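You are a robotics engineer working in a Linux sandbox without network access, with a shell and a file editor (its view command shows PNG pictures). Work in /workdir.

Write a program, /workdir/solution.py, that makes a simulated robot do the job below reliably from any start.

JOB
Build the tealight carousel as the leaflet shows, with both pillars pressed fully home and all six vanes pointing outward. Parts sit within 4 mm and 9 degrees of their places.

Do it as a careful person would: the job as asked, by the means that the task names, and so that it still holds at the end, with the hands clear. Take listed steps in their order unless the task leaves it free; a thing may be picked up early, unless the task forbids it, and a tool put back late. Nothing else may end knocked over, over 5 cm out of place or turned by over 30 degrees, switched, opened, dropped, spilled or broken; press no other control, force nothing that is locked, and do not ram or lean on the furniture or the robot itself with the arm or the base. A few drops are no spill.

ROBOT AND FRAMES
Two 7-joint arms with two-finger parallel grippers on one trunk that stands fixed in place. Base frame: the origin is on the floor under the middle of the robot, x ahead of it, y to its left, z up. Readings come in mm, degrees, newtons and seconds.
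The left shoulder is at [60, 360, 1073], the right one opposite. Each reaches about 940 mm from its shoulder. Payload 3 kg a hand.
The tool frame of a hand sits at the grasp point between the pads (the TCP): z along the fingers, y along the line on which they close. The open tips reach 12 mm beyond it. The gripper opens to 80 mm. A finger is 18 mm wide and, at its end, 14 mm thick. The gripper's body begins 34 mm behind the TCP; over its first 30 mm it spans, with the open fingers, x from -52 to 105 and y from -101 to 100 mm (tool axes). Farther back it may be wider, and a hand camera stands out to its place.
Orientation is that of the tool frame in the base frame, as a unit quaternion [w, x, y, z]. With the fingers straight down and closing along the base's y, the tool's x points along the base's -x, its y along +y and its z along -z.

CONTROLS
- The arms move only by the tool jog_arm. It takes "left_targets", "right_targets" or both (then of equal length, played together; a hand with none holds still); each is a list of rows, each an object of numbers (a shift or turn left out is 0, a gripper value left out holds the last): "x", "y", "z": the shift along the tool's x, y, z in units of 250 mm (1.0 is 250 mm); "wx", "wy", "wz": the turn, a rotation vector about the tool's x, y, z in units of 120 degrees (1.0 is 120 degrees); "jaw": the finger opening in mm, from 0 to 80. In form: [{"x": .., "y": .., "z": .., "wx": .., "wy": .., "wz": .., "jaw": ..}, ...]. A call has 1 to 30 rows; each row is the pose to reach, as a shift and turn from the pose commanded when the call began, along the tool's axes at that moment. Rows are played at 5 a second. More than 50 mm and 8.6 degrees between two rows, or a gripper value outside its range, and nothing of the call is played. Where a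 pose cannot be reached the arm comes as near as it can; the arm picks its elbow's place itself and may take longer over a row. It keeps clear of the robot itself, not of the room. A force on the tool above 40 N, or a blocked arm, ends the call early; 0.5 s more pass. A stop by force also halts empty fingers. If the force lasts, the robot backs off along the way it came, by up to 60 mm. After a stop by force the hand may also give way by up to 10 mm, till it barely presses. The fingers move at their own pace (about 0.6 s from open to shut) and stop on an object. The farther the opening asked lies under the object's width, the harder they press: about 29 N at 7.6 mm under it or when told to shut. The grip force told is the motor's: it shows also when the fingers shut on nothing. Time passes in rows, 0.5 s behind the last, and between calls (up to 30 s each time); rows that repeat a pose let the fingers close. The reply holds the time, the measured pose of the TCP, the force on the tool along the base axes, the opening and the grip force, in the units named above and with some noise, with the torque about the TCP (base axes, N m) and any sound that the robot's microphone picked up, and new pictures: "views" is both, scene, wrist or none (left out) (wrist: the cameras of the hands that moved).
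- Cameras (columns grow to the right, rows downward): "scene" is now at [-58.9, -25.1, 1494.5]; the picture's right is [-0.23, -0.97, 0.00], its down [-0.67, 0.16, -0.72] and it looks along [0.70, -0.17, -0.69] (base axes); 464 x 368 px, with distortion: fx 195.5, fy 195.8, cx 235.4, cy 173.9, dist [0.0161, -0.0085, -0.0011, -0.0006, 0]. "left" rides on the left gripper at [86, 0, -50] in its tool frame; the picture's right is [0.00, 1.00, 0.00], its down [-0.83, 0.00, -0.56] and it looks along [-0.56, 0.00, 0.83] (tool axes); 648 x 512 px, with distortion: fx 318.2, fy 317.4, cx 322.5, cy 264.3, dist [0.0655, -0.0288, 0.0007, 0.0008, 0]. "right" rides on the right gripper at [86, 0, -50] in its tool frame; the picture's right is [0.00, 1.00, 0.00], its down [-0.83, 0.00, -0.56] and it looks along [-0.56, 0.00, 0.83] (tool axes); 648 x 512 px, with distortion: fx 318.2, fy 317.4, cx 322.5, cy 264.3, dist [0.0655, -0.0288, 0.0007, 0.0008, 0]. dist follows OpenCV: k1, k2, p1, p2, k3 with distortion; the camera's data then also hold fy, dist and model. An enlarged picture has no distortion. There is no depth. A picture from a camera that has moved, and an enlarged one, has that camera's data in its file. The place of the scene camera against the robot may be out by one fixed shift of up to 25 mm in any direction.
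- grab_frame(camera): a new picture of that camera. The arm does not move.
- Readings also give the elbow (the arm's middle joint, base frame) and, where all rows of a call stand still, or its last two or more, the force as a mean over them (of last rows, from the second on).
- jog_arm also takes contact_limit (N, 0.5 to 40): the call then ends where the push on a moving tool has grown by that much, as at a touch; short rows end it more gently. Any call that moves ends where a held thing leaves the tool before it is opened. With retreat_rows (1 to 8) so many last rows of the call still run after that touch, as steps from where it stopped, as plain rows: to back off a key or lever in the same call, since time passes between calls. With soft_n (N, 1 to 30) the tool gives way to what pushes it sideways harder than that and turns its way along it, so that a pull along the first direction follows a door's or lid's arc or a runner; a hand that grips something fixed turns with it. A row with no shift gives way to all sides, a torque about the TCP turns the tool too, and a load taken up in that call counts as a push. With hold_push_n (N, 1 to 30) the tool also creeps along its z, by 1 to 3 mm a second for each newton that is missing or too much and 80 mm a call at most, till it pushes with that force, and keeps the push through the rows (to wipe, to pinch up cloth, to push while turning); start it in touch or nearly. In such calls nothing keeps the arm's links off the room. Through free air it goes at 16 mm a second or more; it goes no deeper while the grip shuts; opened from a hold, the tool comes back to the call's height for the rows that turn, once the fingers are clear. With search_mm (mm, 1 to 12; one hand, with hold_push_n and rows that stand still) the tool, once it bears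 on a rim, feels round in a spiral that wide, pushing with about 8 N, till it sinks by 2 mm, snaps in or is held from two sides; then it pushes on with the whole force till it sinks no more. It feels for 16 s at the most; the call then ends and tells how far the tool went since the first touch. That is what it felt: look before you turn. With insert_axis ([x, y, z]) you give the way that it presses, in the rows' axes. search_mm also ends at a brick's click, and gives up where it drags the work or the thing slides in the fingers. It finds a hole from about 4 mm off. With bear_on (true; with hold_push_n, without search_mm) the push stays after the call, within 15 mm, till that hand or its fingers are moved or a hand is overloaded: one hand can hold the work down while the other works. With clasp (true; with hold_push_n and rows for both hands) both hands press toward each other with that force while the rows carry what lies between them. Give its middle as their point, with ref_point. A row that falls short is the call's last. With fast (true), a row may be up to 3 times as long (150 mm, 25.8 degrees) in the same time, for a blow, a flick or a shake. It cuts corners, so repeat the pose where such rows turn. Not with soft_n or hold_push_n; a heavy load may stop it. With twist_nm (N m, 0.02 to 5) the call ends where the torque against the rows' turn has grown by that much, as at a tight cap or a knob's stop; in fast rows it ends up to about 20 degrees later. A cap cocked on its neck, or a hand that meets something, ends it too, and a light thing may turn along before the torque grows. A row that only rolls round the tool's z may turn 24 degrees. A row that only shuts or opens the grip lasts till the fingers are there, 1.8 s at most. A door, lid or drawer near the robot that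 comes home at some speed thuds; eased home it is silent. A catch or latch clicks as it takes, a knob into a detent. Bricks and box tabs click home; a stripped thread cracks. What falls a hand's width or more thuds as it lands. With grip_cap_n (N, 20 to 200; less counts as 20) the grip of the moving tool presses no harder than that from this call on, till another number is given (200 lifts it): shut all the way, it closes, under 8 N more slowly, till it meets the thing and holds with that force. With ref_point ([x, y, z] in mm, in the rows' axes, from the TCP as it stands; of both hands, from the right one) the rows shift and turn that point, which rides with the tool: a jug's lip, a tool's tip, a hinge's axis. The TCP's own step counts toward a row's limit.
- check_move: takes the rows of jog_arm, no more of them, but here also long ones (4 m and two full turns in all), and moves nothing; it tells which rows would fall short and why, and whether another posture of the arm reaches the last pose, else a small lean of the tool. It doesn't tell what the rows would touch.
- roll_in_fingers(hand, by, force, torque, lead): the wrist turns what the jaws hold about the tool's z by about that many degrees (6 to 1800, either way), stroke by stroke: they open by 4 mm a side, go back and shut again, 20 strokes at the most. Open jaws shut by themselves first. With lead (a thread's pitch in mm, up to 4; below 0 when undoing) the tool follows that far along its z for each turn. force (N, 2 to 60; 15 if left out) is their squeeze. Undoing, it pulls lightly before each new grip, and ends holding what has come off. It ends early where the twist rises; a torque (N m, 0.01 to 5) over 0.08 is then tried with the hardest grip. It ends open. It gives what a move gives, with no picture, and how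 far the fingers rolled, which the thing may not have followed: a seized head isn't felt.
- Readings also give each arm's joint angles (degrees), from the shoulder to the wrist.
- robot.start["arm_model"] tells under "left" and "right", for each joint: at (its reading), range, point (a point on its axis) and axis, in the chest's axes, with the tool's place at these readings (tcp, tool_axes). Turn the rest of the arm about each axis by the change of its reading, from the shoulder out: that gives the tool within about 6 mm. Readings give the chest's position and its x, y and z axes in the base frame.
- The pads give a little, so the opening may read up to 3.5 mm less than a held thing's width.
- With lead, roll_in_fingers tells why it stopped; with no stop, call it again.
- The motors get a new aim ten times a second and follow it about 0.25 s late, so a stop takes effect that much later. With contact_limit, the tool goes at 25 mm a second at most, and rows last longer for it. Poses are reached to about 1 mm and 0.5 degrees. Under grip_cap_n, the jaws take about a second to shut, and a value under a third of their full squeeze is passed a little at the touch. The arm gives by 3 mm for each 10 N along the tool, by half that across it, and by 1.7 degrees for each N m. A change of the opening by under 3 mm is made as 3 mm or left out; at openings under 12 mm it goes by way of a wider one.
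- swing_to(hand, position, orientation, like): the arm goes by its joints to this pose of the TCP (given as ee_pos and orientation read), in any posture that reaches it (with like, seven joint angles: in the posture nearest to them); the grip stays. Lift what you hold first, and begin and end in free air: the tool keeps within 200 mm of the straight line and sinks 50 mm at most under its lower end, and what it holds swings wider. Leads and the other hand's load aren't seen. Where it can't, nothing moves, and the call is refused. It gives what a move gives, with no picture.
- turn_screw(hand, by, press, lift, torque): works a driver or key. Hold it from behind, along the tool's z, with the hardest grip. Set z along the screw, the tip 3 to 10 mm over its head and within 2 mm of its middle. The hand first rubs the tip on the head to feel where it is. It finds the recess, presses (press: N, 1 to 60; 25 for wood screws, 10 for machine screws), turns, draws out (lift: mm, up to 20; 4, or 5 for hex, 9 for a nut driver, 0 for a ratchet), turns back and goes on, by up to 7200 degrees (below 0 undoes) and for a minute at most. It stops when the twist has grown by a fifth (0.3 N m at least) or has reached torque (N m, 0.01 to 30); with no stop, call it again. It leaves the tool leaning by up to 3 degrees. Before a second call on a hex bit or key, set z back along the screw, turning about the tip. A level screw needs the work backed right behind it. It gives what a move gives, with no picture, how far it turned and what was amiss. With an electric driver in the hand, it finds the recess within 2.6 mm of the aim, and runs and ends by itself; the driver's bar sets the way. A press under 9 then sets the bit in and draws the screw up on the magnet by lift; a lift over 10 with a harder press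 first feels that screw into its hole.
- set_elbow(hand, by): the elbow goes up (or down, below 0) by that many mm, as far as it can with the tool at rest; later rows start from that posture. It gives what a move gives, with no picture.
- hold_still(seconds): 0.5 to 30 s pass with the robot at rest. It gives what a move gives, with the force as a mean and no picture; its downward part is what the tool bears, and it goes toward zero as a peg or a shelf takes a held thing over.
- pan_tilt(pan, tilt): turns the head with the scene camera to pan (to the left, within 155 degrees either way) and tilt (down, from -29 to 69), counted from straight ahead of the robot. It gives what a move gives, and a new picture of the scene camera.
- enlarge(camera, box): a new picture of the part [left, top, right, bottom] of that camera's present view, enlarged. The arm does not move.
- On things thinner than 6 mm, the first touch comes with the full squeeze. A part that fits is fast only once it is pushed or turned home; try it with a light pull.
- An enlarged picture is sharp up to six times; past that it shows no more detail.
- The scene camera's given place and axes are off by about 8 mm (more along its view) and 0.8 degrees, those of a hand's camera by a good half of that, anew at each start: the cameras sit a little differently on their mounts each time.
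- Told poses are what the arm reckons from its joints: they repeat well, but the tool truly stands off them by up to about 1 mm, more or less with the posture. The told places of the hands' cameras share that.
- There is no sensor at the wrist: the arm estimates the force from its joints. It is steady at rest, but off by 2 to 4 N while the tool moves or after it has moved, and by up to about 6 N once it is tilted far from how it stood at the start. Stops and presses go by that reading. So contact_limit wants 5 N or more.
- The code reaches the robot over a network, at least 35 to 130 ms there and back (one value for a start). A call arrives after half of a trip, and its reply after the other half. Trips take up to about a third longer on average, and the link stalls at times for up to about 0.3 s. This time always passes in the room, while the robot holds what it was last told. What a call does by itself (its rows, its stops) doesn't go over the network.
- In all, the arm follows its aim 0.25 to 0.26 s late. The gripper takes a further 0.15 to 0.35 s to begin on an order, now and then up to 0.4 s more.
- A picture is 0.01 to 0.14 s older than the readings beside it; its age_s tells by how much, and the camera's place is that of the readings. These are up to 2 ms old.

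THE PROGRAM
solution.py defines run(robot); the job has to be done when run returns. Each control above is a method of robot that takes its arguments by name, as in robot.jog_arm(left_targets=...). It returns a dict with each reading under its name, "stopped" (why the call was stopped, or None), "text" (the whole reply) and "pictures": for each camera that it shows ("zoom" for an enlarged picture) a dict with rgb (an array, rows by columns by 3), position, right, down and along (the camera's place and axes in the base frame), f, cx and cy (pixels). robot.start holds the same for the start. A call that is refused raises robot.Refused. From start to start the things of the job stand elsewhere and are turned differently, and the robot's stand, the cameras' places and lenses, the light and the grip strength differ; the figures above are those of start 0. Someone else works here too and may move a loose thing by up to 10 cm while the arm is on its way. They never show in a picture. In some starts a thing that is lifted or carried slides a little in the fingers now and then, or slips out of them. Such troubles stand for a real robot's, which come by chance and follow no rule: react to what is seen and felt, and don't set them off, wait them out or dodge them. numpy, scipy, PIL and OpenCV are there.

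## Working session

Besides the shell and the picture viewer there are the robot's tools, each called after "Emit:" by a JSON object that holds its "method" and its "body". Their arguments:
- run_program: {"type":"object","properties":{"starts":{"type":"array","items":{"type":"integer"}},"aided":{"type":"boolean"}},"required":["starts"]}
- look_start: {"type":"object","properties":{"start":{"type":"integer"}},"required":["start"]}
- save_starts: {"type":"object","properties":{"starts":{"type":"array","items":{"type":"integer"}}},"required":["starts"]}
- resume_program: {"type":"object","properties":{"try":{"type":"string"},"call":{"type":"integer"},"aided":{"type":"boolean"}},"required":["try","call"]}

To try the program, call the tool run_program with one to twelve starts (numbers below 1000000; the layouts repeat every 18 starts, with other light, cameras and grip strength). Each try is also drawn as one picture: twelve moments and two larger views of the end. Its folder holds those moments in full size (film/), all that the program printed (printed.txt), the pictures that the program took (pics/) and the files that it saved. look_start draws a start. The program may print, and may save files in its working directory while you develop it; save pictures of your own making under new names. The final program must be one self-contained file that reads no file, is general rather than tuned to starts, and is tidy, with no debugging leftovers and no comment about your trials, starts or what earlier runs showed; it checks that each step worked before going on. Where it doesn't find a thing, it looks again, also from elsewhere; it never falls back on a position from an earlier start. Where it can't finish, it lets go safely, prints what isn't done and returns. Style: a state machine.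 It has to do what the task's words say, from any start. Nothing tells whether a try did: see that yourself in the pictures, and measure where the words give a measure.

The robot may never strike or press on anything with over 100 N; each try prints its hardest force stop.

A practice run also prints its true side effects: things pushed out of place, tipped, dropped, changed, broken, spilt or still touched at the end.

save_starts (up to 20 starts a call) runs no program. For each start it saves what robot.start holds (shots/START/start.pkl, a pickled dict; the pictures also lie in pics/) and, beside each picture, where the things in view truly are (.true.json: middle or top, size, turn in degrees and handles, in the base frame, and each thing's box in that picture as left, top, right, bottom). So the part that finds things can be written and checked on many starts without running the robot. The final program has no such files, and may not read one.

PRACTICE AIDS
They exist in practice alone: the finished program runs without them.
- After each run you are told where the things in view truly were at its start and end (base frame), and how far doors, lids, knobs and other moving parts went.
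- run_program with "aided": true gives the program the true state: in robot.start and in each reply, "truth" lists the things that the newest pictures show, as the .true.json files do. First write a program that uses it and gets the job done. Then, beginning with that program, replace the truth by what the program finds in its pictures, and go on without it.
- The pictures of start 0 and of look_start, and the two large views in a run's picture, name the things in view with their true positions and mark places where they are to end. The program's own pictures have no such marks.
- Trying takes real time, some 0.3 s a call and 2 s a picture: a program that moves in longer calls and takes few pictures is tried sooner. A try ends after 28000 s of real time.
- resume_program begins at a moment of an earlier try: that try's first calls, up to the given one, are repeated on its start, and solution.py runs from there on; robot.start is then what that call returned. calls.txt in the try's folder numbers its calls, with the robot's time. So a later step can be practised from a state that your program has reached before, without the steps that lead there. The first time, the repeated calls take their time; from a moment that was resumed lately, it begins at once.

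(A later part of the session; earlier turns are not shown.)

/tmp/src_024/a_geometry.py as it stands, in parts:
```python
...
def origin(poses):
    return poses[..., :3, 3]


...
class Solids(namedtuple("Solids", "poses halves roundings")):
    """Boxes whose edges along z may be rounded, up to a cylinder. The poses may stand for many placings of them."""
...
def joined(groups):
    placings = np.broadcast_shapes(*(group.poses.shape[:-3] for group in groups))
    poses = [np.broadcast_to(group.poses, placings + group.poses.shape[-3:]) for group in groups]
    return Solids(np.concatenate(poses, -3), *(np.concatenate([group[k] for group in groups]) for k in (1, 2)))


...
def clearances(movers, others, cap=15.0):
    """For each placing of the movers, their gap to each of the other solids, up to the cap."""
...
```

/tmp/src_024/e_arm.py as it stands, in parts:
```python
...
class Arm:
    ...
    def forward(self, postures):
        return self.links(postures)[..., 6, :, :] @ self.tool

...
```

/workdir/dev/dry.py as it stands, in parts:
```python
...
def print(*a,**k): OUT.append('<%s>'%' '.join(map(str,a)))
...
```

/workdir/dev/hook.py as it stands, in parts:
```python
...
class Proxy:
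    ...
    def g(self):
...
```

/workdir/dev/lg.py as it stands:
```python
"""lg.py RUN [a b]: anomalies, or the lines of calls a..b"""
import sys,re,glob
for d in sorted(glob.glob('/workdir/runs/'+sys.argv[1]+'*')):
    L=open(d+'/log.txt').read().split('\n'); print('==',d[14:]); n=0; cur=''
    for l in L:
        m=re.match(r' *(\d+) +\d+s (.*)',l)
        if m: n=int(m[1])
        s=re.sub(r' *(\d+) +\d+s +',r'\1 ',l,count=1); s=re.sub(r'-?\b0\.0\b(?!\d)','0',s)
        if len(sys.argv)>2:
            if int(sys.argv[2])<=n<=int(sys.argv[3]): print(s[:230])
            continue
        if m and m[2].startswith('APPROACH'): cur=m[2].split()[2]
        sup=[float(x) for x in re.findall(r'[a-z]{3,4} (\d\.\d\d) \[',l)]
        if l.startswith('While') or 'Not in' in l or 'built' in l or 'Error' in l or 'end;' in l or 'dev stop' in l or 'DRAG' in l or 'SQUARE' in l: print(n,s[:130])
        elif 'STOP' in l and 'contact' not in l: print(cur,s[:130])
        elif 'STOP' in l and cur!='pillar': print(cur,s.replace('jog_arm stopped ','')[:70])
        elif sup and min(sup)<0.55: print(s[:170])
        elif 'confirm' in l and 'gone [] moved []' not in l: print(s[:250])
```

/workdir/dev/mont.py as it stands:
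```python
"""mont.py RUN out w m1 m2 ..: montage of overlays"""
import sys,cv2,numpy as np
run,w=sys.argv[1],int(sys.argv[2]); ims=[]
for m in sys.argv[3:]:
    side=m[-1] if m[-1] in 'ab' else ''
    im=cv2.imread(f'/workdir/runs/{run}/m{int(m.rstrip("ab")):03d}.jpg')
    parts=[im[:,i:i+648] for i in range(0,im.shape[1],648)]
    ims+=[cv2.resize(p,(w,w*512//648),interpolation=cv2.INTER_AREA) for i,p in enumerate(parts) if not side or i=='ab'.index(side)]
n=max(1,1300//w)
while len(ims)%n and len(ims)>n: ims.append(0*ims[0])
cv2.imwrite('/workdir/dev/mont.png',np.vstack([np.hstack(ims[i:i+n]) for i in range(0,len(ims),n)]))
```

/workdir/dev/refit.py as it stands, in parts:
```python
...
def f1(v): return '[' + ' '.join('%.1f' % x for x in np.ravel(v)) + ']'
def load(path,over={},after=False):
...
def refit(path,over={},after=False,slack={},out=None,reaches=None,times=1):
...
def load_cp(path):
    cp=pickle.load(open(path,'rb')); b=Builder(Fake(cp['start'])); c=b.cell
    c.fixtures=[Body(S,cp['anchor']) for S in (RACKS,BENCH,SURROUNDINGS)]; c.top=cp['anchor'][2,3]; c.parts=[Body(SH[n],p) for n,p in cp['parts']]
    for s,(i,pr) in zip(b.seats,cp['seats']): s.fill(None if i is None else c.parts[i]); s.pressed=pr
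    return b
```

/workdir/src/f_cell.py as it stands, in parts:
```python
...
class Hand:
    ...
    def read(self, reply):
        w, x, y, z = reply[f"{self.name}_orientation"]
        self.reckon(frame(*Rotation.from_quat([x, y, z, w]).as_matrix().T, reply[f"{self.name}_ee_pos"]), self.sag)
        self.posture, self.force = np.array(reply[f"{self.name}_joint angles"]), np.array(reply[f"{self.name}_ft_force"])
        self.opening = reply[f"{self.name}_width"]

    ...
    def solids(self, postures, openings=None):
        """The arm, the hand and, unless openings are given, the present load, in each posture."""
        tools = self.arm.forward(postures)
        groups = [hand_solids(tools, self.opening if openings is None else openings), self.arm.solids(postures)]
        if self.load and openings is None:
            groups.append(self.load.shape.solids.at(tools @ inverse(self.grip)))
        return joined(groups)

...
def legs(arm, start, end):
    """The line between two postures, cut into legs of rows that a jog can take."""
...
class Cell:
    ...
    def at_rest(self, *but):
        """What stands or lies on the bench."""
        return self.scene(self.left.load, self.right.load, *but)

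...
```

View /workdir/dev/mont.png

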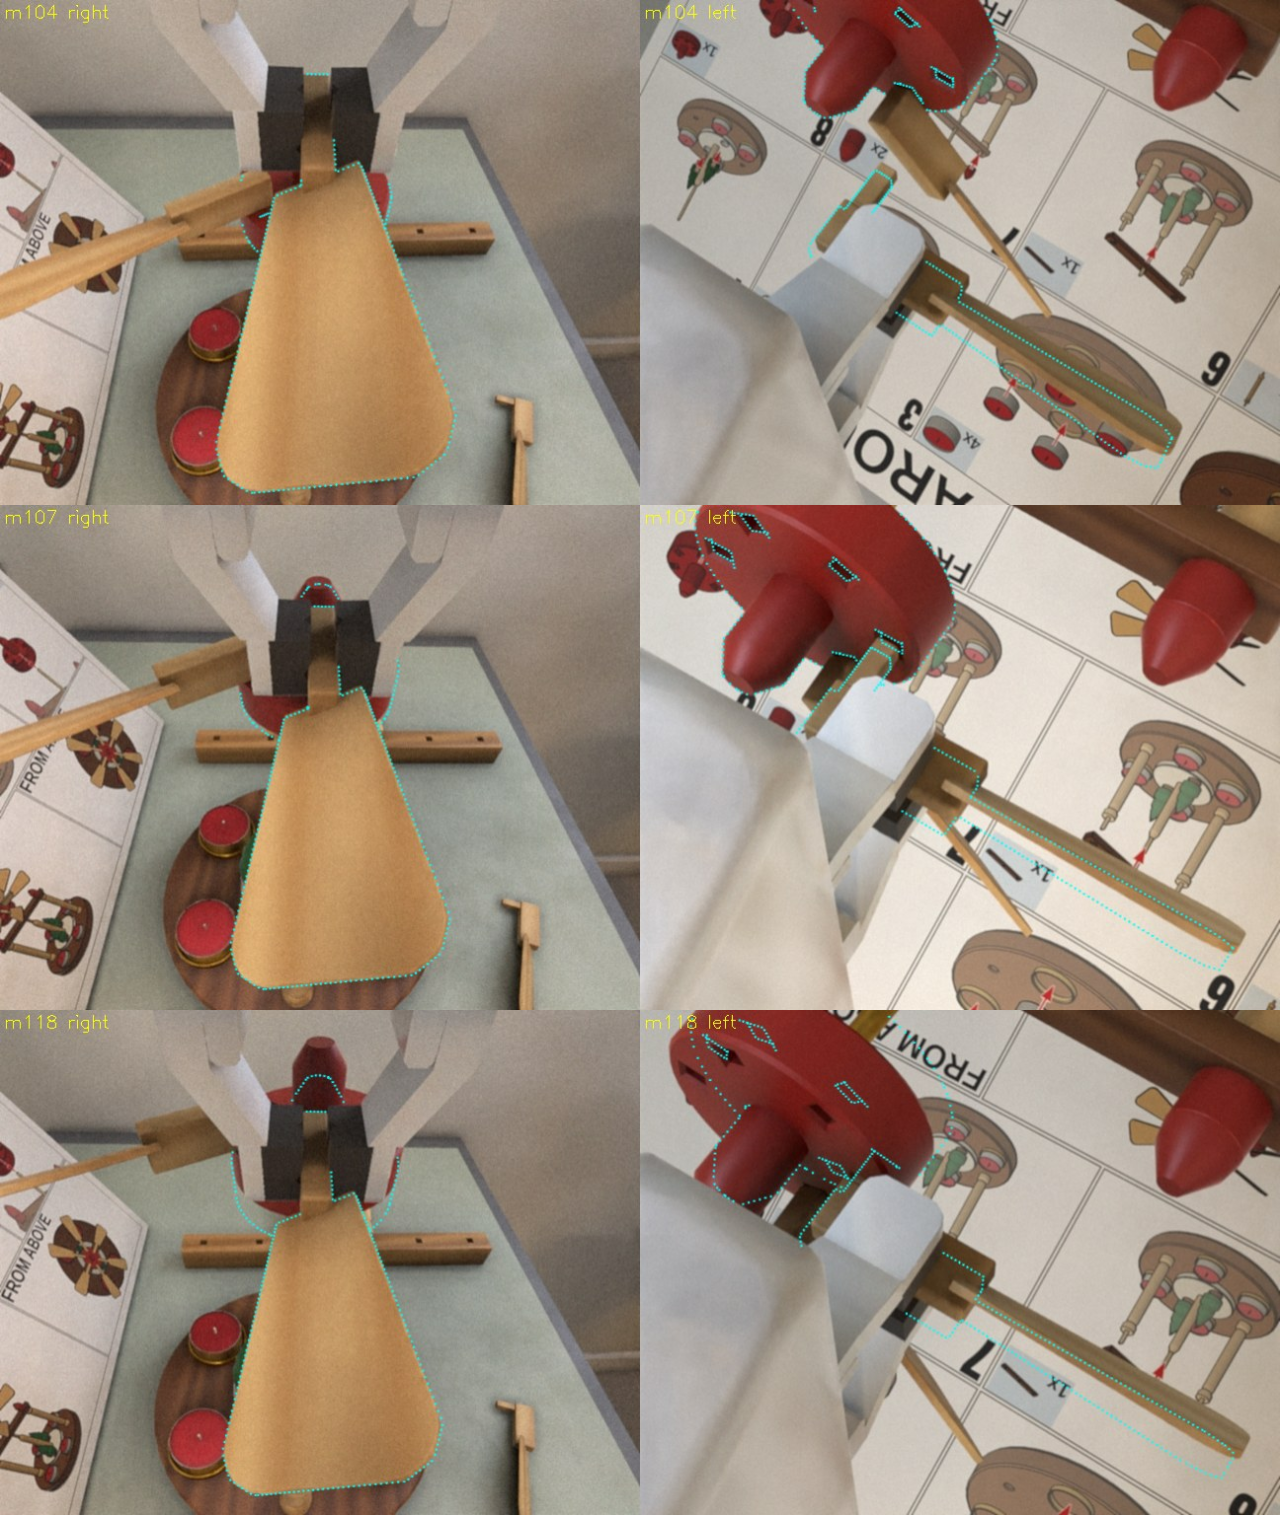

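```bash
cd /workdir && python3 dev/lg.py 025_start0 845 1040 | grep -v "search vane\|search hub colour -" | cut -c1-260; grep -h "sag right" runs/025_start0/log.txt | cut -c1-100 | tr -s ' ' | sed 's/sag right tool//; s/there.*//' | tr '\n' ';'
```

```text
== 025_start0
845 LEG right 9 apart 37 [3.8 28.7 -14.0 83.6 7.0 68.5 13.5] [0.7 26.2 -2.4 85.3 1.1 68.5 87.6] off [17.1 1.8 -21.7 0 10.7 0.7 -6.1] [-0.1 -0.3 -0.1 0 -0.2 0]
850 LEG right 13 apart 47 [-5.3 33.0 12.4 75.0 -6.8 72.9 -7.5] [7.0 37.8 1.5 66.6 -1.0 75.6 -103.0] off [-16.0 2.3 24.8 0.1 -16.5 1.2 7.6] [-0.5 -0.8 0.1 -0.4 -0.2 0]
853 confirm: gone [] moved []
853 parts 18 seated 13 top 739.6 [794.0 -25.7 739.6]
853 PUT_DOWN right cost 6.3 opening 6.2
854 LEG right 8 apart 8 [6.1 37.9 2.9 66.4 -2.0 75.9 -102.7] [14.0 31.3 7.0 102.2 26.3 62.8 -64.5] off [-3.0 0.5 3.5 -0.1 -2.0 -1.0 1.1] [1.8 0.5 -1.7 0 -0.3 -0.1]
857 m120 vane 0.91 [-0.2 0 0.3 0 -0.1 0] drift 
858 STOP jog_arm stopped in row 11 (right hand): contact
858 slide right off [0.9 0.3 11.6 0.3 -0.4 0] F [1.2 -0.3 -1.3] [2.1 0.4 -0.7]
While in state 'choose': no hub is in sight.
860 RECOVER 
860 SURVEY 
871 LEG left 5 apart 26 [30.7 12.7 -17.5 105.9 3.9 62.1 32.3] [27.2 26.3 2.3 85.1 -1.1 68.7 43.7] off [12.2 0.7 -15.4 -0.3 7.4 0.2 -3.7] [0.8 0 0.5 -0.1 -0.1 0.4]
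876 LEG left 11 apart 34 [15.4 29.4 11.3 82.3 -12.9 63.9 -43.8] [18.0 31.4 2.1 80.3 -13.7 58.3 -129.1] off [-13.5 1.6 18.1 -0.8 -10.9 2.3 5.2] [0.2 -0.5 0.3 -0.2 0.1 -0.2]
883 LEG right 6 apart 36 [15.9 5.1 -15.3 115.5 1.2 60.0 -7.7] [-7.6 37.0 -1.5 69.4 1.0 73.6 5.3] off [12.5 1.4 -18.7 0 12.2 0.6 -6.0] [0.1 1.3 -0.2 0.3 -0.2 0.2]
893 confirm: gone [('vane', '[620.8 -72.6 752.4]')] moved []
893 search hub colour 0.86 edges 0.74 doubt 0.00 [625.6 -48.9 739.8] tilt 0
893 parts 20 seated 13 top 739.6 [794.0 -25.7 739.6]
893 APPROACH right hub cost 0.4 at [625.4 -48.7 770.8] tilt 0 w 16.0 skew [0 0 0] part tilt 0
895 LEG right 9 apart 26 [1.7 31.2 14.8 78.4 -8.1 71.4 -54.8] [28.2 36.0 0.8 105.2 -1.4 38.8 -11.6] off [-8.9 0.5 9.5 -0.1 -8.2 0.4 5.3] [-0.5 1.4 0.5 0.4 0.1 -0.1]
898 m121 hub 0.90 [0.6 0.8 -0.4 0.1 0.4 -0.2] drift 
903 m122 hub 0.54 [0.1 0 0.3 0 -0.3 0.1] drift 
903 INSERT right cost 0.1 opening 15.1
907 sag right tool [-0.1 -0.5 0.7 0 0 0] there [0 -0.5 0.7]
908 LEG left 11 apart 27 [17.6 42.9 0.3 58.1 -0.3 78.9 -87.3] [21.4 44.6 2.8 66.4 50.6 64.1 -58.1] off [-8.6 1.0 14.0 0.4 -10.6 -3.8 3.5] [0.8 0.1 0.9 0 -0.1 0]
910 LEG left 10 apart 28 [20.8 44.7 3.9 66.5 50.0 63.8 -58.1] [24.9 46.2 5.0 73.9 97.0 50.6 -31.5] off [-8.8 1.5 13.7 -0.4 -8.7 -5.7 0.1] [1.1 0.4 0.6 0.2 0 0.1]
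912 LEG left 10 apart 39 [23.7 46.4 7.0 73.7 95.5 49.7 -31.2] [28.4 47.9 7.2 81.3 143.3 37.1 -4.9] off [-10.7 2.5 14.5 -1.5 -4.2 -4.4 -6.6] [0.2 0 -0.6 -0.2 0 -0.2]
915 sag left tool [0.4 0.4 0.3 -0.1 0 0] there [0.4 0.3 0.6]
917 m123 turn 0.89 [0 0 0 0 0 0.1] | hub 0.69 [-0.1 0 0.1 -0.1 0.3 -0.1] misfit [1.6 41.7 0.2] drift [-0.4 0.3 0.7]
918 slide right off [-0.4 -1.7 -0.3 -0.1 0.1 0.2] F [2.0 1.4 0.1] [2.7 0.3 0]
921 m124 turn 0.86 [0 0 0 0 0 0.1] | hub 0.64 [0.1 0 -0.1 0 -0.2 0] misfit [1.7 19.4 0.1] drift [-0.4 0.1 0.6]
925 m125 turn 0.87 [0 0 0 0 0 0.1] | hub 0.64 [0 0 0 0 0 0] misfit [0.4 19.8 0.1] drift [-0.4 0.1 0.8]
926 slide right off [0.7 -0.2 1.2 -0.1 0 0.1] F [3.2 0.3 -0.5] [0.8 0.5 4.2]
928 slide right off [-0.5 0.5 -0.8 0 0 0] F [1.8 0.9 1.1] [-0.9 1.0 -0.3]
931 m126 turn 0.86 [-0.1 0.3 0 0.2 0 0] | hub 0.77 [-0.7 0 0.4 2.2 -0.6 -0.4] misfit [0.3 0.4 2.0] drift [-0.2 0.3 0.8]
931 APPROACH right vane cost 9.0 at [633.2 -224.0 755.6] tilt 1 w 12.8 skew [6.1 0 1.6] part tilt 83
938 m127 vane 0.96 [0.2 0.7 0 0.1 0.1 0] drift 
943 m128 vane 0.93 [-0.1 -0.2 -0.4 -3.3 -0.9 -0.2] drift 
943 HAND_OVER right cost 9.0 opening 12.3
945 LEG right 9 apart 49 [11.0 32.6 2.2 117.5 -0.9 30.4 -50.7] [23.5 43.0 8.1 85.5 33.6 47.4 -68.0] off [-14.1 3.2 18.2 0.5 -17.2 -3.4 9.0] [1.8 1.0 -0.1 0 0.2 0]
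950 sag left tool [-0.3 0.6 0.1 0 0 -0.1] there [-0.4 0.6 0.1]
952 m129 vane 0.97 [-0.1 0 0 0 0.1 -0.1] drift [0 0 0.1]
958 m130 vane 0.95 [0.2 -0.1 0.3 -0.2 0 0] drift 
960 HAND_OVER left cost 4.8 opening 1.6
963 LEG left 8 apart 32 [14.3 39.1 -3.1 94.0 60.1 73.7 -26.7] [10.1 36.6 6.1 101.9 58.3 64.0 28.8] off [11.5 0.3 -13.6 -0.8 6.7 5.3 -2.3] [0.3 0.1 -0.3 0 0 0]
968 sag right tool [-0.5 0.2 -1.8 0.5 0 0] there [-0.5 0.4 -1.2]
970 m131 vane 0.95 [-0.1 0 0 0 0 0] drift [-0.1 0.1 0]
976 m132 vane 0.93 [0.5 0.1 0.3 -0.1 -0.1 -0.1] drift 
977 INSERT right cost 0.5 opening 6.2
981 sag right tool [0.2 -0.4 0.6 -0.1 -0.1 -0.1] there [0.2 -0.6 0.7]
986 sag left tool [0.1 0.3 1.7 0 0.1 0.1] there [0.2 0.6 1.3]
988 m133 hub 0.76 [0 -0.3 0.3 -0.1 -0.6 4.3] | vane 0.93 [-0.9 -0.1 1.1 -0.1 -0.5 0.1] misfit [2.4 37.1 4.3] drift [-0.1 0 0.5]
992 m134 hub 0.74 [0 0 -0.1 0 -0.1 -0.1] | vane 0.94 [-0.2 0 0.1 -0.2 0 -0.1] misfit [1.1 17.0 0.4] drift [-0.3 0 0.5]
993 slide right off [0.9 0.2 -0.1 -0.2 0.2 0.2] F [1.0 -0.6 1.2] [0.8 1.4 0.3]
998 m135 hub 0.71 [-0.8 -0.3 -0.1 -1.0 -0.4 -0.2] | vane 0.93 [-1.6 0.2 0 0.2 -0.6 -0.8] misfit [0.4 0.5 2.6] drift [-0.2 0 0.4]
998 APPROACH right vane cost 1.7 at [775.7 -425.1 777.9] tilt 3 w 6.5 skew [0 0 0] part tilt 3
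1000 LEG right 6 apart 22 [15.0 41.1 -7.9 65.4 7.4 72.6 -82.9] [-6.9 38.2 0.3 83.3 3.4 59.2 -98.1] off [7.9 -0.8 -10.7 0.4 8.1 -0.7 -4.6] [3.6 -4.0 14.3 0 -2.2 -0.2]
While in state 'approach': the right arm was held up: None.
1000 RECOVER 
1000 SURVEY 
1006 LEG right 12 apart 23 [0.8 37.5 -10.2 83.7 11.7 58.5 -102.9] [16.3 10.9 2.2 107.6 -0.5 61.5 11.2] off [17.8 2.1 -18.8 -0.9 4.9 1.0 -3.0] [0 4.2 -10.7 -0.3 1.6 0.2]
While in state 'survey': the right arm was held up: None.
1006 RECOVER 
1006 SURVEY 
1016 LEG left 6 apart 31 [-1.5 6.7 17.2 113.6 -2.4 60.1 0.8] [28.5 22.2 3.0 91.3 -1.2 66.5 34.9] off [-16.3 1.6 19.5 -0.4 -8.8 0.8 5.3] [0.6 1.2 0.7 0.3 -0.2 0.1]
1021 LEG left 12 apart 40 [16.1 30.8 12.4 80.4 -11.3 63.7 -53.3] [18.3 37.6 2.5 70.7 -10.2 58.9 -146.7] off [-13.4 1.7 19.7 -0.1 -14.2 1.8 6.6] [-0.5 1.2 0.4 -0.3 -0.1 0.3]
1028 LEG right 7 apart 40 [24.2 3.5 -23.7 117.9 1.8 59.0 8.2] [-9.1 41.0 -1.0 62.8 0.7 76.3 -25.1] off [13.0 1.8 -21.3 -0.5 14.5 1.2 -6.2] [0.2 0.1 0.8 -0.1 0 0]
1038 search base colour 0.17 edges 0.40 doubt 0.00 [816.4 -256.5 738.6] tilt 0
1038 confirm: gone [('tree', '[831.4 -256.2 769.9]'), ('tree', '[771.9 -253.0 770.2]'), ('vane', '[603.8 -53.2 756.3]'), ('vane', '[618.8 -69.9 756.4]')] moved [('base', '[15.3 -2.0 -1.1 0 -0.4 -10.0]'), ('pillar', '[27.2 -4.2 -0.
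1038 search tree colour 0.58 edges 0.84 doubt 0.18 [781.0 -386.1 758.2] tilt 103
1038 search tree colour 0.27 edges 0.77 doubt 0.12 [800.1 -372.6 757.4] tilt 102
1038 parts 20 seated 15 top 739.6 [794.0 -25.7 739.6]
While in state 'choose': there is no way to get at a tree.
1038 RECOVER 
1038 SURVEY 
 51 106s  [0.1 -0.6 0.8 -0.1 0.7 0.2] ; 85 153s  [-0.4 -0.1 -0.2 0.1 0.3 0.3] ;120 193s  [1.2 -1.0 0.8 0.1 0.5 0.4] ;155 242s  [0.8 -0.6 -0.3 0.1 0.2 0.2] ;187 285s  [1.1 1.4 0.3 -0.4 0.1 0.2] ;253 391s  [1.7 -0.2 2.1 -0.1 0.6 -0.1] ;305 457s  [3.4 0.1 2.3 -0.2 0.3 0.2] ;328 498s  [2.5 -0.8 1.4 0.2 0.7 -0.2] ;359 546s  [1.6 0.1 1.2 -0.3 0.2 0.1] ;379 572s  [1.1 0.5 2.0 -0.2 -0.1 -0.1] ;402 609s  [0.3 1.0 2.6 -0.3 -0.2 -0.4] ;422 636s  [0.6 2.0 3.1 -0.4 -0.2 -0.4] ;433 654s  [0.9 2.1 2.5 -0.3 -0.2 -0.4] ;457 698s  [1.8 2.4 1.2 -0.2 -0.4 -0.1] ;496 758s  [2.2 1.4 2.4 0.0 -0.1 0.1] ;529 806s  [1.9 1.4 2.7 -0.2 -0.1 -0.1] ;563 863s  [1.0 3.0 2.4 -0.4 -0.4 0.0] ;660 1084s  [0.0 0.6 -0.3 -0.2 -0.4 0.0] ;672 1102s  [1.4 2.8 2.0 -0.5 -0.2 -0.1] ;715 1164s  [4.0 1.7 4.4 0.2 0.2 -0.3] ;907 1458s  [-0.1 -0.5 0.7 -0.0 -0.0 -0.0] ;968 1572s  [-0.5 0.2 -1.8 0.5 0.0 -0.0] ;981 1591s  [0.2 -0.4 0.6 -0.1 -0.1 -0.1] ;
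```

```bash
cd /workdir && sed -n '997,1010p' runs/025_start0/calls.txt | cut -c1-250; ls runs/025_start0/film; grep -n "^ *99[0-9] \|^100[0-9] " runs/025_start0/log.txt | cut -c1-200 | tail -12; cat > dev/t59.py <<'E'
exec(open('/workdir/dev/refit.py').read())
f=open(f'runs/{sys.argv[1]}/legs.pkl','rb'); L=[]
try:
    while 1: L.append(pickle.load(f))
except EOFError: pass
b=load_cp(f'runs/{sys.argv[1]}/cp{sys.argv[2]}.pkl'); c=b.cell
MOV=['pad','fing','root']*2+['palm','nub','link7','pilot','cam','stalk','upper','elbow','fore','fore2','wr','wr2']
bodies=c.at_rest(); names=[x.shape.name for x in bodies for l in x.shape.lumps]; ot=joined([x.solids for x in bodies])
for l in L:
    if int(sys.argv[2])<l['call']<=int(sys.argv[3]):
        h=getattr(c,l['hand']); print(l['call'],l['hand'],l['rows'],'t %.1f'%l['t'],f1(l['a']),f1(l['like']),f1(l['b']),f1(l['e']))
        for q in list(np.linspace(l['a'],l['like'],6))+[l['b']]:
            S=h.solids(q[None],18.); g=clearances(S,ot,60.)[0]; j=g.argmin(); T=h.arm.forward(q)
            m=clearances(Solids(ot.poses[None,j:j+1],ot.halves[j:j+1],ot.roundings[j:j+1]),Solids(S.poses[0],S.halves,S.roundings),60.)[0].argmin()
            print('     ',f1(origin(T)),'x-axis',np.round(T[:3,0],2).tolist(),MOV[m],names[j],'%.1f'%g[j])
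E
python3 dev/t59.py 025_start0 998 1006
```

```text
997 1615.8 s enlarge
998 1615.9 s enlarge
999 1617.8 s jog_arm
1000 1619.6 s jog_arm
1001 1622.2 s jog_arm
1002 1624.8 s jog_arm
1003 1627.4 s jog_arm
1004 1628.4 s hold_still
1005 1628.5 s enlarge
1006 1631.5 s jog_arm
1007 1633.3 s jog_arm
1008 1634.4 s hold_still
1009 1634.5 s enlarge
1010 1635.5 s jog_arm
00_0s.png
01_74s.png
02_125s.png
03_180s.png
04_281s.png
05_433s.png
06_664s.png
07_863s.png
08_1088s.png
09_1271s.png
10_1569s.png
11_1884s.png
369:992 1608s    m134 hub 0.74 [0.0 -0.0 -0.1 -0.0 -0.1 -0.1] | vane 0.94 [-0.2 -0.0 0.1 -0.2 -0.0 -0.1] misfit [1.1 17.0 0.4] drift [-0.3 0.0 0.5]
370:993 1611s    slide right off [0.9 0.2 -0.1 -0.2 0.2 0.2] F [1.0 -0.6 1.2] [0.8 1.4 0.3]
371:998 1616s    m135 hub 0.71 [-0.8 -0.3 -0.1 -1.0 -0.4 -0.2] | vane 0.93 [-1.6 0.2 -0.0 0.2 -0.6 -0.8] misfit [0.4 0.5 2.6] drift [-0.2 -0.0 0.4]
372:998 1616s APPROACH right vane cost 1.7 at [775.7 -425.1 777.9] tilt 3 w 6.5 skew [0.0 0.0 0.0] part tilt 3
373:1000 1620s    LEG right 6 apart 22 [15.0 41.1 -7.9 65.4 7.4 72.6 -82.9] [-6.9 38.2 0.3 83.3 3.4 59.2 -98.1] off [7.9 -0.8 -10.7 0.4 8.1 -0.7 -4.6] [3.6 -4.0 14.3 0.0 -2.2 -0.2]
375:1000 1620s RECOVER 
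376:1000 1620s SURVEY 
377:1006 1632s    LEG right 12 apart 23 [0.8 37.5 -10.2 83.7 11.7 58.5 -102.9] [16.3 10.9 2.2 107.6 -0.5 61.5 11.2] off [17.8 2.1 -18.8 -0.9 4.9 1.0 -3.0] [0.0 4.2 -10.7 -0.3 1.6 0.2]
379:1006 1632s RECOVER 
380:1006 1632s SURVEY 
1000 right 6 t 1.8 [15.0 41.1 -7.9 65.4 7.4 72.6 -82.9] [-6.9 38.2 0.3 83.3 3.4 59.2 -98.1] [1.0 37.4 -10.4 83.7 11.5 58.5 -102.7] [3.6 -4.0 14.3 0.0 -2.2 -0.2]
      [801.2 -224.5 1024.5] x-axis [-0.0, -1.0, -0.04] pad hub 39.5
      [802.8 -269.9 1005.3] x-axis [-0.01, -1.0, -0.04] pad hub 15.6
      [800.5 -313.9 986.5] x-axis [-0.01, -1.0, -0.04] pad hub 30.6
      [794.5 -356.3 968.0] x-axis [-0.01, -1.0, -0.05] pad finial 32.5
      [785.1 -396.8 950.1] x-axis [-0.01, -1.0, -0.05] pad finial 53.3
      [772.6 -435.0 932.7] x-axis [-0.01, -1.0, -0.06] pad racks 60.0
      [776.3 -439.7 945.8] x-axis [-0.01, -1.0, -0.06] pad racks 60.0
1001 left 10 t 2.6 [46.0 35.5 9.6 110.0 -143.2 75.5 -30.9] [35.6 28.2 6.9 107.9 -95.6 71.3 -7.8] [30.0 28.9 13.5 107.8 -97.8 73.7 -8.0] [-0.2 -0.5 -0.2 0.0 -0.1 0.0]
      [571.0 -173.4 975.4] x-axis [-0.2, -0.05, 0.98] pad racks 60.0
      [603.0 -129.1 981.4] x-axis [-0.12, 0.07, 0.99] pad racks 60.0
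      [627.8 -84.2 985.4] x-axis [-0.07, 0.21, 0.98] pad racks 60.0
      [645.7 -40.3 987.8] x-axis [-0.06, 0.36, 0.93] pad racks 60.0
      [657.3 1.3 988.8] x-axis [-0.09, 0.5, 0.86] pad racks 60.0
      [663.6 39.6 988.8] x-axis [-0.17, 0.61, 0.77] pad racks 60.0
      [664.0 38.5 988.0] x-axis [-0.17, 0.61, 0.77] pad racks 60.0
1002 left 10 t 2.6 [30.0 28.9 13.5 107.8 -97.8 73.7 -8.0] [25.3 21.1 4.2 105.6 -48.0 67.0 15.4] [15.6 21.9 15.2 105.0 -51.7 69.4 17.1] [0.5 0.5 0.3 0.1 -0.0 -0.1]
      [664.0 38.5 988.0] x-axis [-0.17, 0.61, 0.77] pad racks 60.0
      [665.6 73.3 986.5] x-axis [-0.27, 0.7, 0.67] pad racks 60.0
      [664.0 102.8 985.7] x-axis [-0.39, 0.74, 0.55] pad racks 60.0
      [660.5 126.9 985.9] x-axis [-0.53, 0.74, 0.42] pad racks 60.0
      [656.5 145.6 987.7] x-axis [-0.68, 0.68, 0.29] pad racks 60.0
      [652.9 159.3 991.7] x-axis [-0.8, 0.57, 0.17] pad racks 60.0
      [654.2 158.9 992.2] x-axis [-0.8, 0.57, 0.17] pad racks 60.0
1003 left 10 t 2.6 [15.6 21.9 15.2 105.0 -51.7 69.4 17.1] [14.9 14.0 1.5 103.4 -0.4 62.7 38.5] [2.7 14.8 14.8 102.8 -4.1 63.1 41.0] [0.7 -0.7 0.1 -0.0 0.1 0.0]
      [654.2 158.9 992.2] x-axis [-0.8, 0.57, 0.17] pad racks 60.0
      [649.7 169.4 996.3] x-axis [-0.9, 0.42, 0.08] pad racks 60.0
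      [647.5 176.2 1003.7] x-axis [-0.97, 0.24, 0.01] pad racks 60.0
      [648.1 180.2 1015.0] x-axis [-1.0, 0.04, -0.02] pad racks 60.0
      [651.8 182.8 1030.3] x-axis [-0.98, -0.17, -0.03] pad racks 60.0
      [658.6 185.3 1050.0] x-axis [-0.93, -0.37, 0.0] pad racks 60.0
      [660.3 185.2 1049.5] x-axis [-0.93, -0.38, 0.0] pad racks 60.0
1006 right 12 t 3.1 [0.8 37.5 -10.2 83.7 11.7 58.5 -102.9] [16.3 10.9 2.2 107.6 -0.5 61.5 11.2] [34.1 13.0 -16.6 106.7 4.4 62.5 8.2] [0.0 4.2 -10.7 -0.3 1.6 0.2]
      [776.1 -439.5 944.4] x-axis [-0.01, -1.0, -0.06] pad racks 60.0
      [760.5 -378.8 968.2] x-axis [-0.3, -0.95, -0.07] pad finial 52.6
      [738.0 -320.3 991.0] x-axis [-0.56, -0.83, -0.05] pad hub 57.3
      [709.1 -265.2 1012.5] x-axis [-0.77, -0.64, -0.03] pad racks 60.0
      [674.4 -214.7 1032.2] x-axis [-0.92, -0.4, -0.01] pad racks 60.0
      [634.8 -169.8 1050.0] x-axis [-0.99, -0.13, 0.0] pad racks 60.0
      [634.4 -165.4 1038.9] x-axis [-0.99, -0.13, 0.03] pad racks 60.0
```

```bash
cd /workdir && ls runs/025_start0/pics | grep png | awk -F_ '{print $1}' | tail -75 | tr '\n' ' '; ls runs/025_start0/pics | tail -3; python3 dev/mont.py 025_start0 640 135; ls runs/025_start0/sv*
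```

```text
762 771 775 776 777 780 781 785 786 789 790 794 795 798 799 803 804 807 808 812 813 817 818 821 822 825 826 830 831 834 835 839 840 843 847 851 854 857 862 865 869 873 878 881 884 887 891 896 899 902 907 912 916 923 926 929 933 938 942 946 949 953 958 963 967 975 976 977 980 981 985 986 991 992 999 992_zoom.png
999_zoom.json
999_zoom.png
runs/025_start0/sv031.pkl
runs/025_start0/sv1038.pkl
runs/025_start0/sv1068.pkl
runs/025_start0/sv1101.pkl
runs/025_start0/sv1134.pkl
runs/025_start0/sv1166.pkl
runs/025_start0/sv820.pkl
runs/025_start0/sv853.pkl
runs/025_start0/sv893.pkl
```

View /workdir/dev/mont.png

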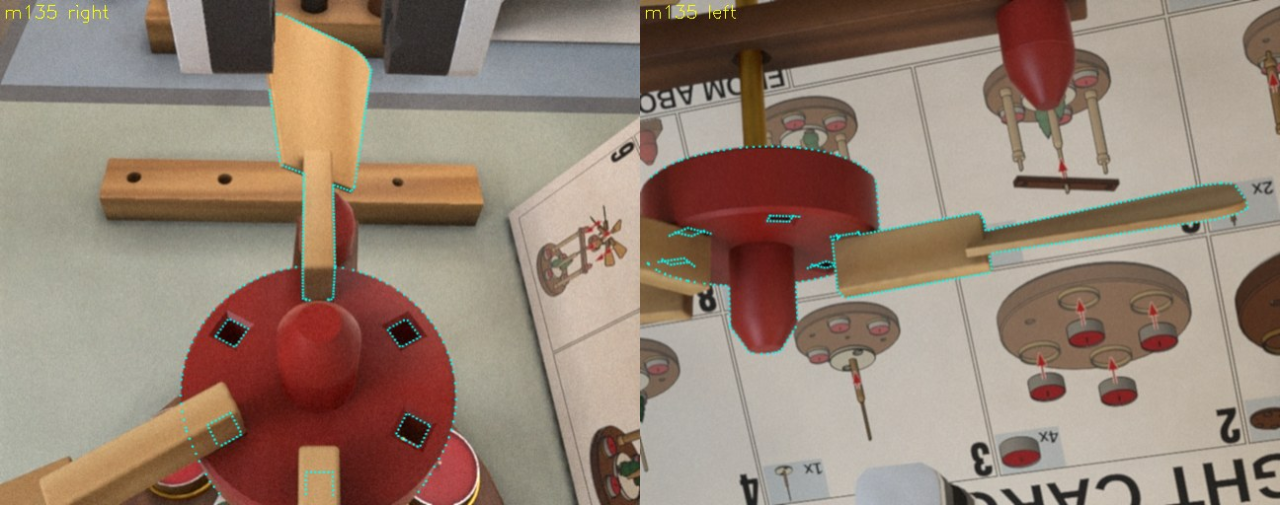

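```bash
cd /workdir && python3 dev/lg.py 025_start2 585 650 | grep -v LEG | cut -c1-170 | head -50;  python3 dev/lg.py 025_start14 885 947 | grep -v LEG | cut -c1-170 | head -24
```

```text
== 025_start2
585 slide right off [1.1 0.4 3.9 0.3 -0.2 0] F [1.0 0.9 0.3] [1.2 0.5 6.2]
586 slide right off [-0.2 0.1 -3.1 0.1 0.4 0.1] F [1.2 0.5 6.2] [1.8 1.0 -1.7]
589 m088 pill 0.78 [0.1 -0.7 0 0.2 -0.1 0] | fini 0.78 [-0.4 0 0.2 0 0.8 0] misfit [0.9 13.0 0.9] drift [0.1 0.2 0.1]
590 slide right off [0 -1.0 -0.4 -0.4 -0.2 0.1] F [1.8 1.1 -1.1] [1.9 0 -0.5]
593 m089 pill 0.83 [0.5 0.3 0 -0.1 0 0] | fini 0.76 [-0.2 0 0.1 0 0.7 0] misfit [3.8 16.2 0.2] drift [0 -0.2 0.1]
597 m090 pill 0.84 [-0.1 -0.1 0 0.1 -0.1 0] | fini 0.72 [-0.3 0 0.2 0 0.8 0] misfit [1.6 16.0 1.1] drift [0 -0.4 0]
598 slide right off [0.5 0.5 3.7 -0.2 -0.3 0.2] F [1.8 -1.1 0.2] [0.3 1.3 7.0]
599 slide right off [-0.7 -0.6 -3.2 0.6 0.2 0.2] F [0.3 1.3 7.0] [0.8 0.3 -0.8]
602 m091 pill 0.77 [1.1 -0.3 0 0.1 0.3 0] | fini 0.78 [-0.7 0 0.4 0 2.0 0] misfit [1.2 13.9 5.6] drift [-0.1 -0.1 -0.1]
606 m092 pill 0.84 [0 0.3 0 -0.1 0.1 0] | fini 0.95 [-0.6 0 0.2 0.1 2.7 0] misfit [3.7 16.0 3.1] drift [-0.1 -0.4 -0.1]
610 m093 pill 0.85 [-0.1 0.2 0 0 0.1 0] | fini 0.80 [-0.4 0 0.2 0 1.4 0] misfit [4.5 16.3 0.8] drift [0 -0.2 0]
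611 STOP jog_arm stopped in row 5 (right hand): contact
611 slide right off [0.8 -0.8 16.0 -0.9 -0.1 0.2] F [-0.2 0.6 -0.6] [0.2 0.6 -0.4]
612 slide right off [-1.3 0.3 -0.3 0.5 0.2 0.1] F [0.2 0.6 -0.4] [-0.2 0.6 1.1]
615 m094 pill 0.69 [-1.9 0.7 0 -0.3 -0.5 0] | fini 0.76 [-0.4 0 0.2 0 1.1 0] misfit [2.1 16.1 2.5] drift [0.1 -0.6 0.1]
616 slide right off [1.2 0 0.2 0 -0.3 -0.3] F [0.3 0.7 1.1] [-0.4 0.4 0.6]
619 m095 pill 0.77 [0.2 0.1 0 -0.1 0 0] | fini 0.95 [-0.3 0 0.1 -0.1 1.3 0] misfit [3.0 16.2 1.0] drift [0.2 -0.2 0.1]
623 m096 pill 0.77 [0.1 0 0 -0.1 0 0] | fini 0.91 [-0.2 0 0.1 0 0.7 0] misfit [4.4 16.1 0.7] drift [0.2 -0.1 0.2]
624 STOP jog_arm stopped in row 5 (right hand): contact
624 slide right off [-0.3 0.4 15.9 -0.7 -0.2 0.2] F [0.8 0.4 0.6] [1.2 -0.6 1.6]
625 slide right off [-0.1 -0.8 -0.7 0.1 0.3 -0.2] F [1.2 -0.6 1.6] [0.2 0.1 0.9]
628 m097 pill 0.86 [1.0 0 0 -0.1 0.2 0] | fini 0.88 [-0.1 0 0 -0.1 0.3 0] misfit [3.1 15.8 0.2] drift [0.1 -0.5 0.1]
632 m098 pill 0.88 [0 0 0 -0.1 0 0] | fini 0.82 [-0.2 0 0.1 0 0.7 0] misfit [3.6 16.2 0.6] drift [0.1 -0.3 0.1]
633 slide right off [0.2 -0.1 3.9 -0.2 -0.5 -0.1] F [0.3 0.1 0.9] [0.1 -0.8 8.6]
634 slide right off [-0.9 0.4 -3.9 0 -0.1 -0.2] F [0.1 -0.8 8.6] [0.6 0.8 -0.4]
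637 m099 pill 0.73 [-0.3 -0.8 0 0.3 -0.1 0] | fini 0.71 [-0.3 0 0.2 0 0.7 0] misfit [2.4 13.1 0.7] drift [0.1 1.0 -0.2]
641 m100 pill 0.82 [0 -0.4 0 0.2 0 0] | fini 0.76 [-0.6 0 0.3 0 1.6 0] misfit [2.7 15.8 0.4] drift [0 0 0]
645 m101 pill 0.81 [0 0 0 0.1 0 0] | fini 0.75 [0 0 0.1 0 -0.5 0] misfit [4.1 15.5 1.1] drift [0 0 0.1]
646 STOP jog_arm stopped in row 6 (right hand): contact
646 slide right off [0.6 0.2 15.4 -0.5 0 0] F [0.4 1.1 -0.7] [0.2 0.3 -0.2]
647 slide right off [-0.7 0 0.7 -0.2 0.3 -0.1] F [0.2 0.3 -0.2] [0.6 -0.7 0.2]
While in state 'insert': the finial won't go in.
647 RECOVER 
649 m102 fini 0.86 [0.1 0 0 0 -0.3 0] misfit [1.1 37.9 0.7] drift 
649 SURVEY 
== 025_start14
887 m127 hub 0.57 [0.4 0.4 0 -0.2 -0.1 -1.0] | vane 0.93 [0 0 0 0 0 0] misfit [1.3 16.2 1.1] drift [0.1 -0.3 0.4]
888 STOP jog_arm stopped in row 6 (right hand): contact
888 slide right off [2.2 -0.9 15.1 0.6 -0.5 0.6] F [2.0 -1.5 -0.3] [-0.3 -1.5 1.1]
889 slide right off [-1.2 0.9 -1.0 -0.2 0.8 -0.3] F [-0.3 -1.5 1.1] [0.1 -2.0 -0.3]
892 m128 hub 0.59 [0.4 0.4 0.1 -0.3 0.4 0] | vane 0.93 [0 0 0 0 0 0] misfit [1.2 15.6 0.5] drift [0.1 -0.4 0.3]
896 m129 hub 0.64 [-0.1 0.1 0.2 -0.1 -0.1 0] | vane 0.92 [0 0 0 0 0 0] misfit [2.9 16.6 0.3] drift [0 -0.3 0.3]
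897 STOP jog_arm stopped in row 6 (right hand): contact
897 slide right off [0.9 -1.1 14.4 0.1 -0.4 0.1] F [-0.8 -1.3 -1.2] [-0.1 -1.3 2.0]
898 slide right off [0 0.3 -0.8 -0.3 0.2 -0.3] F [-0.1 -1.3 2.0] [1.1 -2.2 -1.0]
901 m130 hub 0.60 [-0.2 -0.1 0.1 0.1 -0.3 0.4] | vane 0.92 [0 0 0.1 0 0 0] misfit [0.8 16.2 1.0] drift [0.2 -0.2 0.4]
902 STOP jog_arm stopped in row 6 (right hand): contact
902 slide right off [1.4 0 14.3 -0.4 0.1 -0.2] F [1.0 -2.2 -1.0] [1.5 -2.1 2.1]
903 slide right off [0 0.8 -1.1 0.2 0.5 -0.2] F [1.5 -2.1 2.1] [1.3 -2.0 1.4]
906 m131 hub 0.70 [-0.2 0.3 0.6 -0.9 -0.5 -1.6] | vane 0.93 [0 0 0 0 -0.1 0] misfit [5.2 15.5 2.1] drift [0.3 -0.3 0.2]
910 m132 hub 0.71 [-0.6 0.6 0.6 -0.4 -0.3 -0.5] | vane 0.96 [0 0 0 0 0 0] misfit [5.9 16.7 0.9] drift [0.1 -0.3 0.3]
914 m133 hub 0.82 [-0.6 1.0 0.5 0 0.1 0.1] | vane 0.95 [0 0 0.1 0 0.1 0] misfit [4.9 16.3 0.3] drift [0.1 -0.4 0.3]
915 STOP jog_arm stopped in row 6 (right hand): contact
915 slide right off [1.0 -0.9 12.4 0.2 -0.1 -0.1] F [1.1 -2.5 -1.1] [0.2 -3.3 0.9]
916 slide right off [-0.5 0.9 -0.9 -0.3 -0.1 -0.1] F [0.2 -3.3 0.9] [-0.3 -1.7 -2.1]
919 m134 hub 0.88 [0 1.2 0 -0.7 0.6 0.7] | vane 0.96 [0 0 -0.1 0 0 0] misfit [3.6 15.8 1.2] drift [0.2 -0.2 0.3]
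923 m135 hub 0.88 [-0.1 0.1 0.1 0.1 -0.1 0.1] | vane 0.96 [0 0 0 0 0 0] misfit [3.3 17.1 0.1] drift [0.1 -0.2 0.3]
924 slide right off [-0.4 0.9 0.2 -0.1 -0.1 -0.2] F [-0.7 -2.0 -1.0] [0.6 -2.3 -1.8]
927 m136 hub 0.88 [0 0.2 0.1 0 0 0] | vane 0.95 [0 0 0 0 0 0] misfit [4.7 17.1 0.1] drift [0.1 -0.1 0.3]
```

```bash
cd /workdir && python3 dev/lg.py 025_start2 545 584 | grep -v LEG | cut -c1-170 | head -16;  python3 dev/lg.py 025_start14 860 886 | grep -v LEG | cut -c1-170 | head -24; python3 dev/lg.py 025_start16 480 530 | grep -v LEG | cut -c1-170 | head -22; python3 dev/mont.py 025_start14 640 125 135
```

```text
== 025_start2
548 m079 pill 0.84 [-0.1 0 0 -0.1 0 0] | fini 0.71 [-0.4 0 0.2 0 1.2 0] misfit [0.5 16.9 2.1] drift [0.2 -0.3 0.2]
552 m080 pill 0.85 [0.2 0 0 0 0 0] | fini 0.80 [-0.4 0 0.2 0 1.4 0] misfit [0.4 16.6 0.4] drift [0.2 -0.2 0.2]
553 STOP jog_arm stopped in row 10 (right hand): contact
553 slide right off [0.4 -0.1 3.6 0.2 -0.2 0.2] F [0.4 1.0 0.1] [1.3 0.3 1.8]
557 m081 pill 0.87 [-0.1 -0.1 0 0.1 0 0] | fini 0.81 [-0.3 0 0.1 0 1.0 0] misfit [0.6 16.2 0.4] drift [0.1 0 0.1]
558 STOP jog_arm stopped in row 10 (right hand): contact
558 slide right off [0.6 0.2 3.6 0.1 -0.2 -0.1] F [0.9 -0.4 -0.7] [0.9 0.5 1.8]
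562 m082 pill 0.87 [0.7 -0.1 0 0.1 0.3 0] | fini 0.79 [-0.4 0 0.2 0 1.3 0] misfit [1.2 15.7 0.4] drift [0.1 -0.1 0.2]
566 m083 pill 0.89 [-0.2 0 0 0 0.1 0] | fini 0.77 [-0.4 0 0.2 0 1.4 0] misfit [1.9 16.6 0] drift [0.1 -0.1 0.2]
567 slide right off [1.1 0 3.9 -0.1 -0.1 0.4] F [0.9 1.1 0.3] [-0.2 1.1 6.6]
568 slide right off [-1.4 -0.1 -3.7 -0.1 -0.1 0] F [-0.2 1.1 6.6] [1.0 0.3 -0.6]
571 m084 pill 0.78 [-1.3 0 0 0 -0.4 0] | fini 0.79 [-0.2 0 0.1 -0.1 0.2 0] misfit [1.1 12.3 0.6] drift [0.2 0.2 0.3]
572 slide right off [0.9 0.3 0 -0.4 -0.1 0] F [0.9 0.5 -0.5] [0.1 0.2 -0.3]
575 m085 pill 0.88 [-0.1 -0.1 0 0.1 -0.2 0] | fini 0.79 [-0.2 0 0.1 0 0.7 0] misfit [1.0 16.4 0.6] drift [0.1 0 0.1]
579 m086 pill 0.84 [0.1 -0.1 0 0.1 -0.1 0] | fini 0.67 [-0.1 0 0.1 0 -0.2 0] misfit [2.3 16.6 0.8] drift [0.1 -0.3 0.1]
== 025_start14
862 sag right tool [0.7 3.9 3.8 -0.3 -0.1 -1.1] there [1.0 3.5 3.8]
866 sag left tool [3.4 5.1 2.9 0 -0.3 -1.0] there [0.5 4.1 3.3]
868 m123 hub 0.56 [0 -1.2 1.0 1.9 1.3 0.8] | vane 0.92 [0 0.1 0 0.2 -0.1 0] misfit [6.4 41.6 3.5] drift [0 -0.1 0.3]
872 m124 hub 0.60 [0 -0.2 0.2 0.2 0 -0.9] | vane 0.92 [0 0 -0.2 0.1 -0.1 0] misfit [1.7 17.1 0.9] drift [0 -0.3 0.3]
873 STOP jog_arm stopped in row 7 (right hand): contact
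873 slide right off [1.9 -1.1 14.4 0.2 -0.7 0.6] F [-0.5 -3.1 -0.1] [1.1 -1.0 0.1]
874 slide right off [-0.8 1.0 -1.3 -0.2 0.5 0.1] F [1.1 -1.0 0.1] [0.9 -1.3 -1.5]
877 m125 hub 0.62 [0 0.3 0.1 -0.4 -0.4 -1.8] | vane 0.93 [0.1 0 -0.2 -0.1 -0.7 0] misfit [1.0 16.6 2.0] drift [0.2 -0.2 0.4]
878 STOP jog_arm stopped in row 6 (right hand): contact
878 slide right off [0.5 -0.6 14.7 0.4 -0.1 0.6] F [1.0 -1.6 -1.6] [1.4 -0.5 0.7]
882 m126 hub 0.59 [-0.3 -0.3 0.2 0.2 -0.1 -0.3] | vane 0.92 [0 0 0 -0.1 -0.2 0] misfit [3.3 16.2 0.4] drift [0 -0.2 0.5]
883 STOP jog_arm stopped in row 6 (right hand): contact
883 slide right off [1.2 -0.9 14.5 -0.2 0.1 0.1] F [2.2 -0.7 -1.5] [1.2 -2.0 1.9]
884 slide right off [0.2 0.7 -0.8 -0.2 0.1 0.1] F [1.2 -2.0 1.9] [1.9 -1.4 -0.5]
== 025_start16
484 sag right tool [-2.0 0.9 4.2 -0.1 -0.7 0.7] there [-1.3 0.9 4.2]
485 sag left tool [1.3 3.1 1.7 -0.9 0.1 0.4] there [1.2 4.1 1.0]
487 m070 pill 0.90 [-0.1 -0.1 0 0.1 0 0] | fini 0.73 [0.1 0 0 0 0.1 0] misfit [2.3 41.2 1.3] drift [0 0 0.1]
491 m071 pill 0.84 [0 0 0 0 0 0] | fini 0.74 [0 0 0 0 0 0] misfit [0.7 16.6 0.2] drift [0 0 0]
495 m072 pill 0.85 [0 0 0 0 0 0] | fini 0.75 [0 0 0 -0.1 0.1 0] misfit [0.7 16.5 0.2] drift [0 0 0]
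496 slide right off [0.3 0.4 3.3 -0.1 0 0.1] F [1.4 0.2 -0.1] [1.7 -0.1 3.4]
497 slide right off [-0.6 0.3 -3.1 0 0.2 0.1] F [1.7 -0.1 3.4] [1.2 0.3 -1.8]
500 m073 pill 0.81 [-0.3 0.2 0 -0.1 -0.1 0] | fini 0.74 [-0.1 0 0 -0.1 0.2 0] misfit [0.2 13.3 0.3] drift [-0.1 -0.4 0]
501 slide right off [1.1 -0.2 3.4 0.3 0 0.1] F [1.2 0.4 -1.7] [0.6 0.4 3.1]
502 slide right off [-1.0 -0.5 -3.5 -0.2 0.3 0.1] F [0.6 0.4 3.1] [0.4 1.9 -0.7]
505 m074 pill 0.80 [0.3 0.1 0 -0.1 0.1 0] | fini 0.73 [0 0 0 0 0.1 0] misfit [0.7 12.8 0.2] drift [0 -0.1 0]
509 m075 pill 0.83 [0.1 0 0 -0.1 0 0] | fini 0.74 [0 0 0 0 -0.1 0] misfit [2.4 16.3 0.7] drift [0 -0.1 0]
510 STOP jog_arm stopped in row 6 (right hand): contact
510 slide right off [0.3 0.1 15.2 0 -0.2 0.2] F [0.5 0.1 -1.5] [0.5 0.1 -1.1]
514 m076 pill 0.83 [-0.5 -0.1 0 0 -0.2 0] | fini 0.75 [0 0 0 0 -0.1 0] misfit [1.6 15.8 0.6] drift [0 0.1 0]
518 m077 pill 0.85 [-0.2 -0.1 0 0 -0.1 0] | fini 0.74 [0 0 0 0 -0.1 0] misfit [2.4 16.9 0] drift [-0.1 0 -0.1]
519 STOP jog_arm stopped in row 6 (right hand): contact
519 slide right off [1.1 0.2 14.9 -0.1 0 -0.1] F [-0.4 1.3 -1.4] [0.3 0.2 -0.6]
523 m078 pill 0.85 [0.1 0 0 0 0 0] | fini 0.77 [0 0 0 0 -0.3 0] misfit [2.6 16.4 0.3] drift [-0.1 0 -0.1]
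527 m079 pill 0.85 [0 0 0 0 0 0] | fini 0.75 [0 0 0 0 0.2 0] misfit [1.9 16.2 0.1] drift [0 0 -0.1]
528 STOP jog_arm stopped in row 5 (right hand): contact
```

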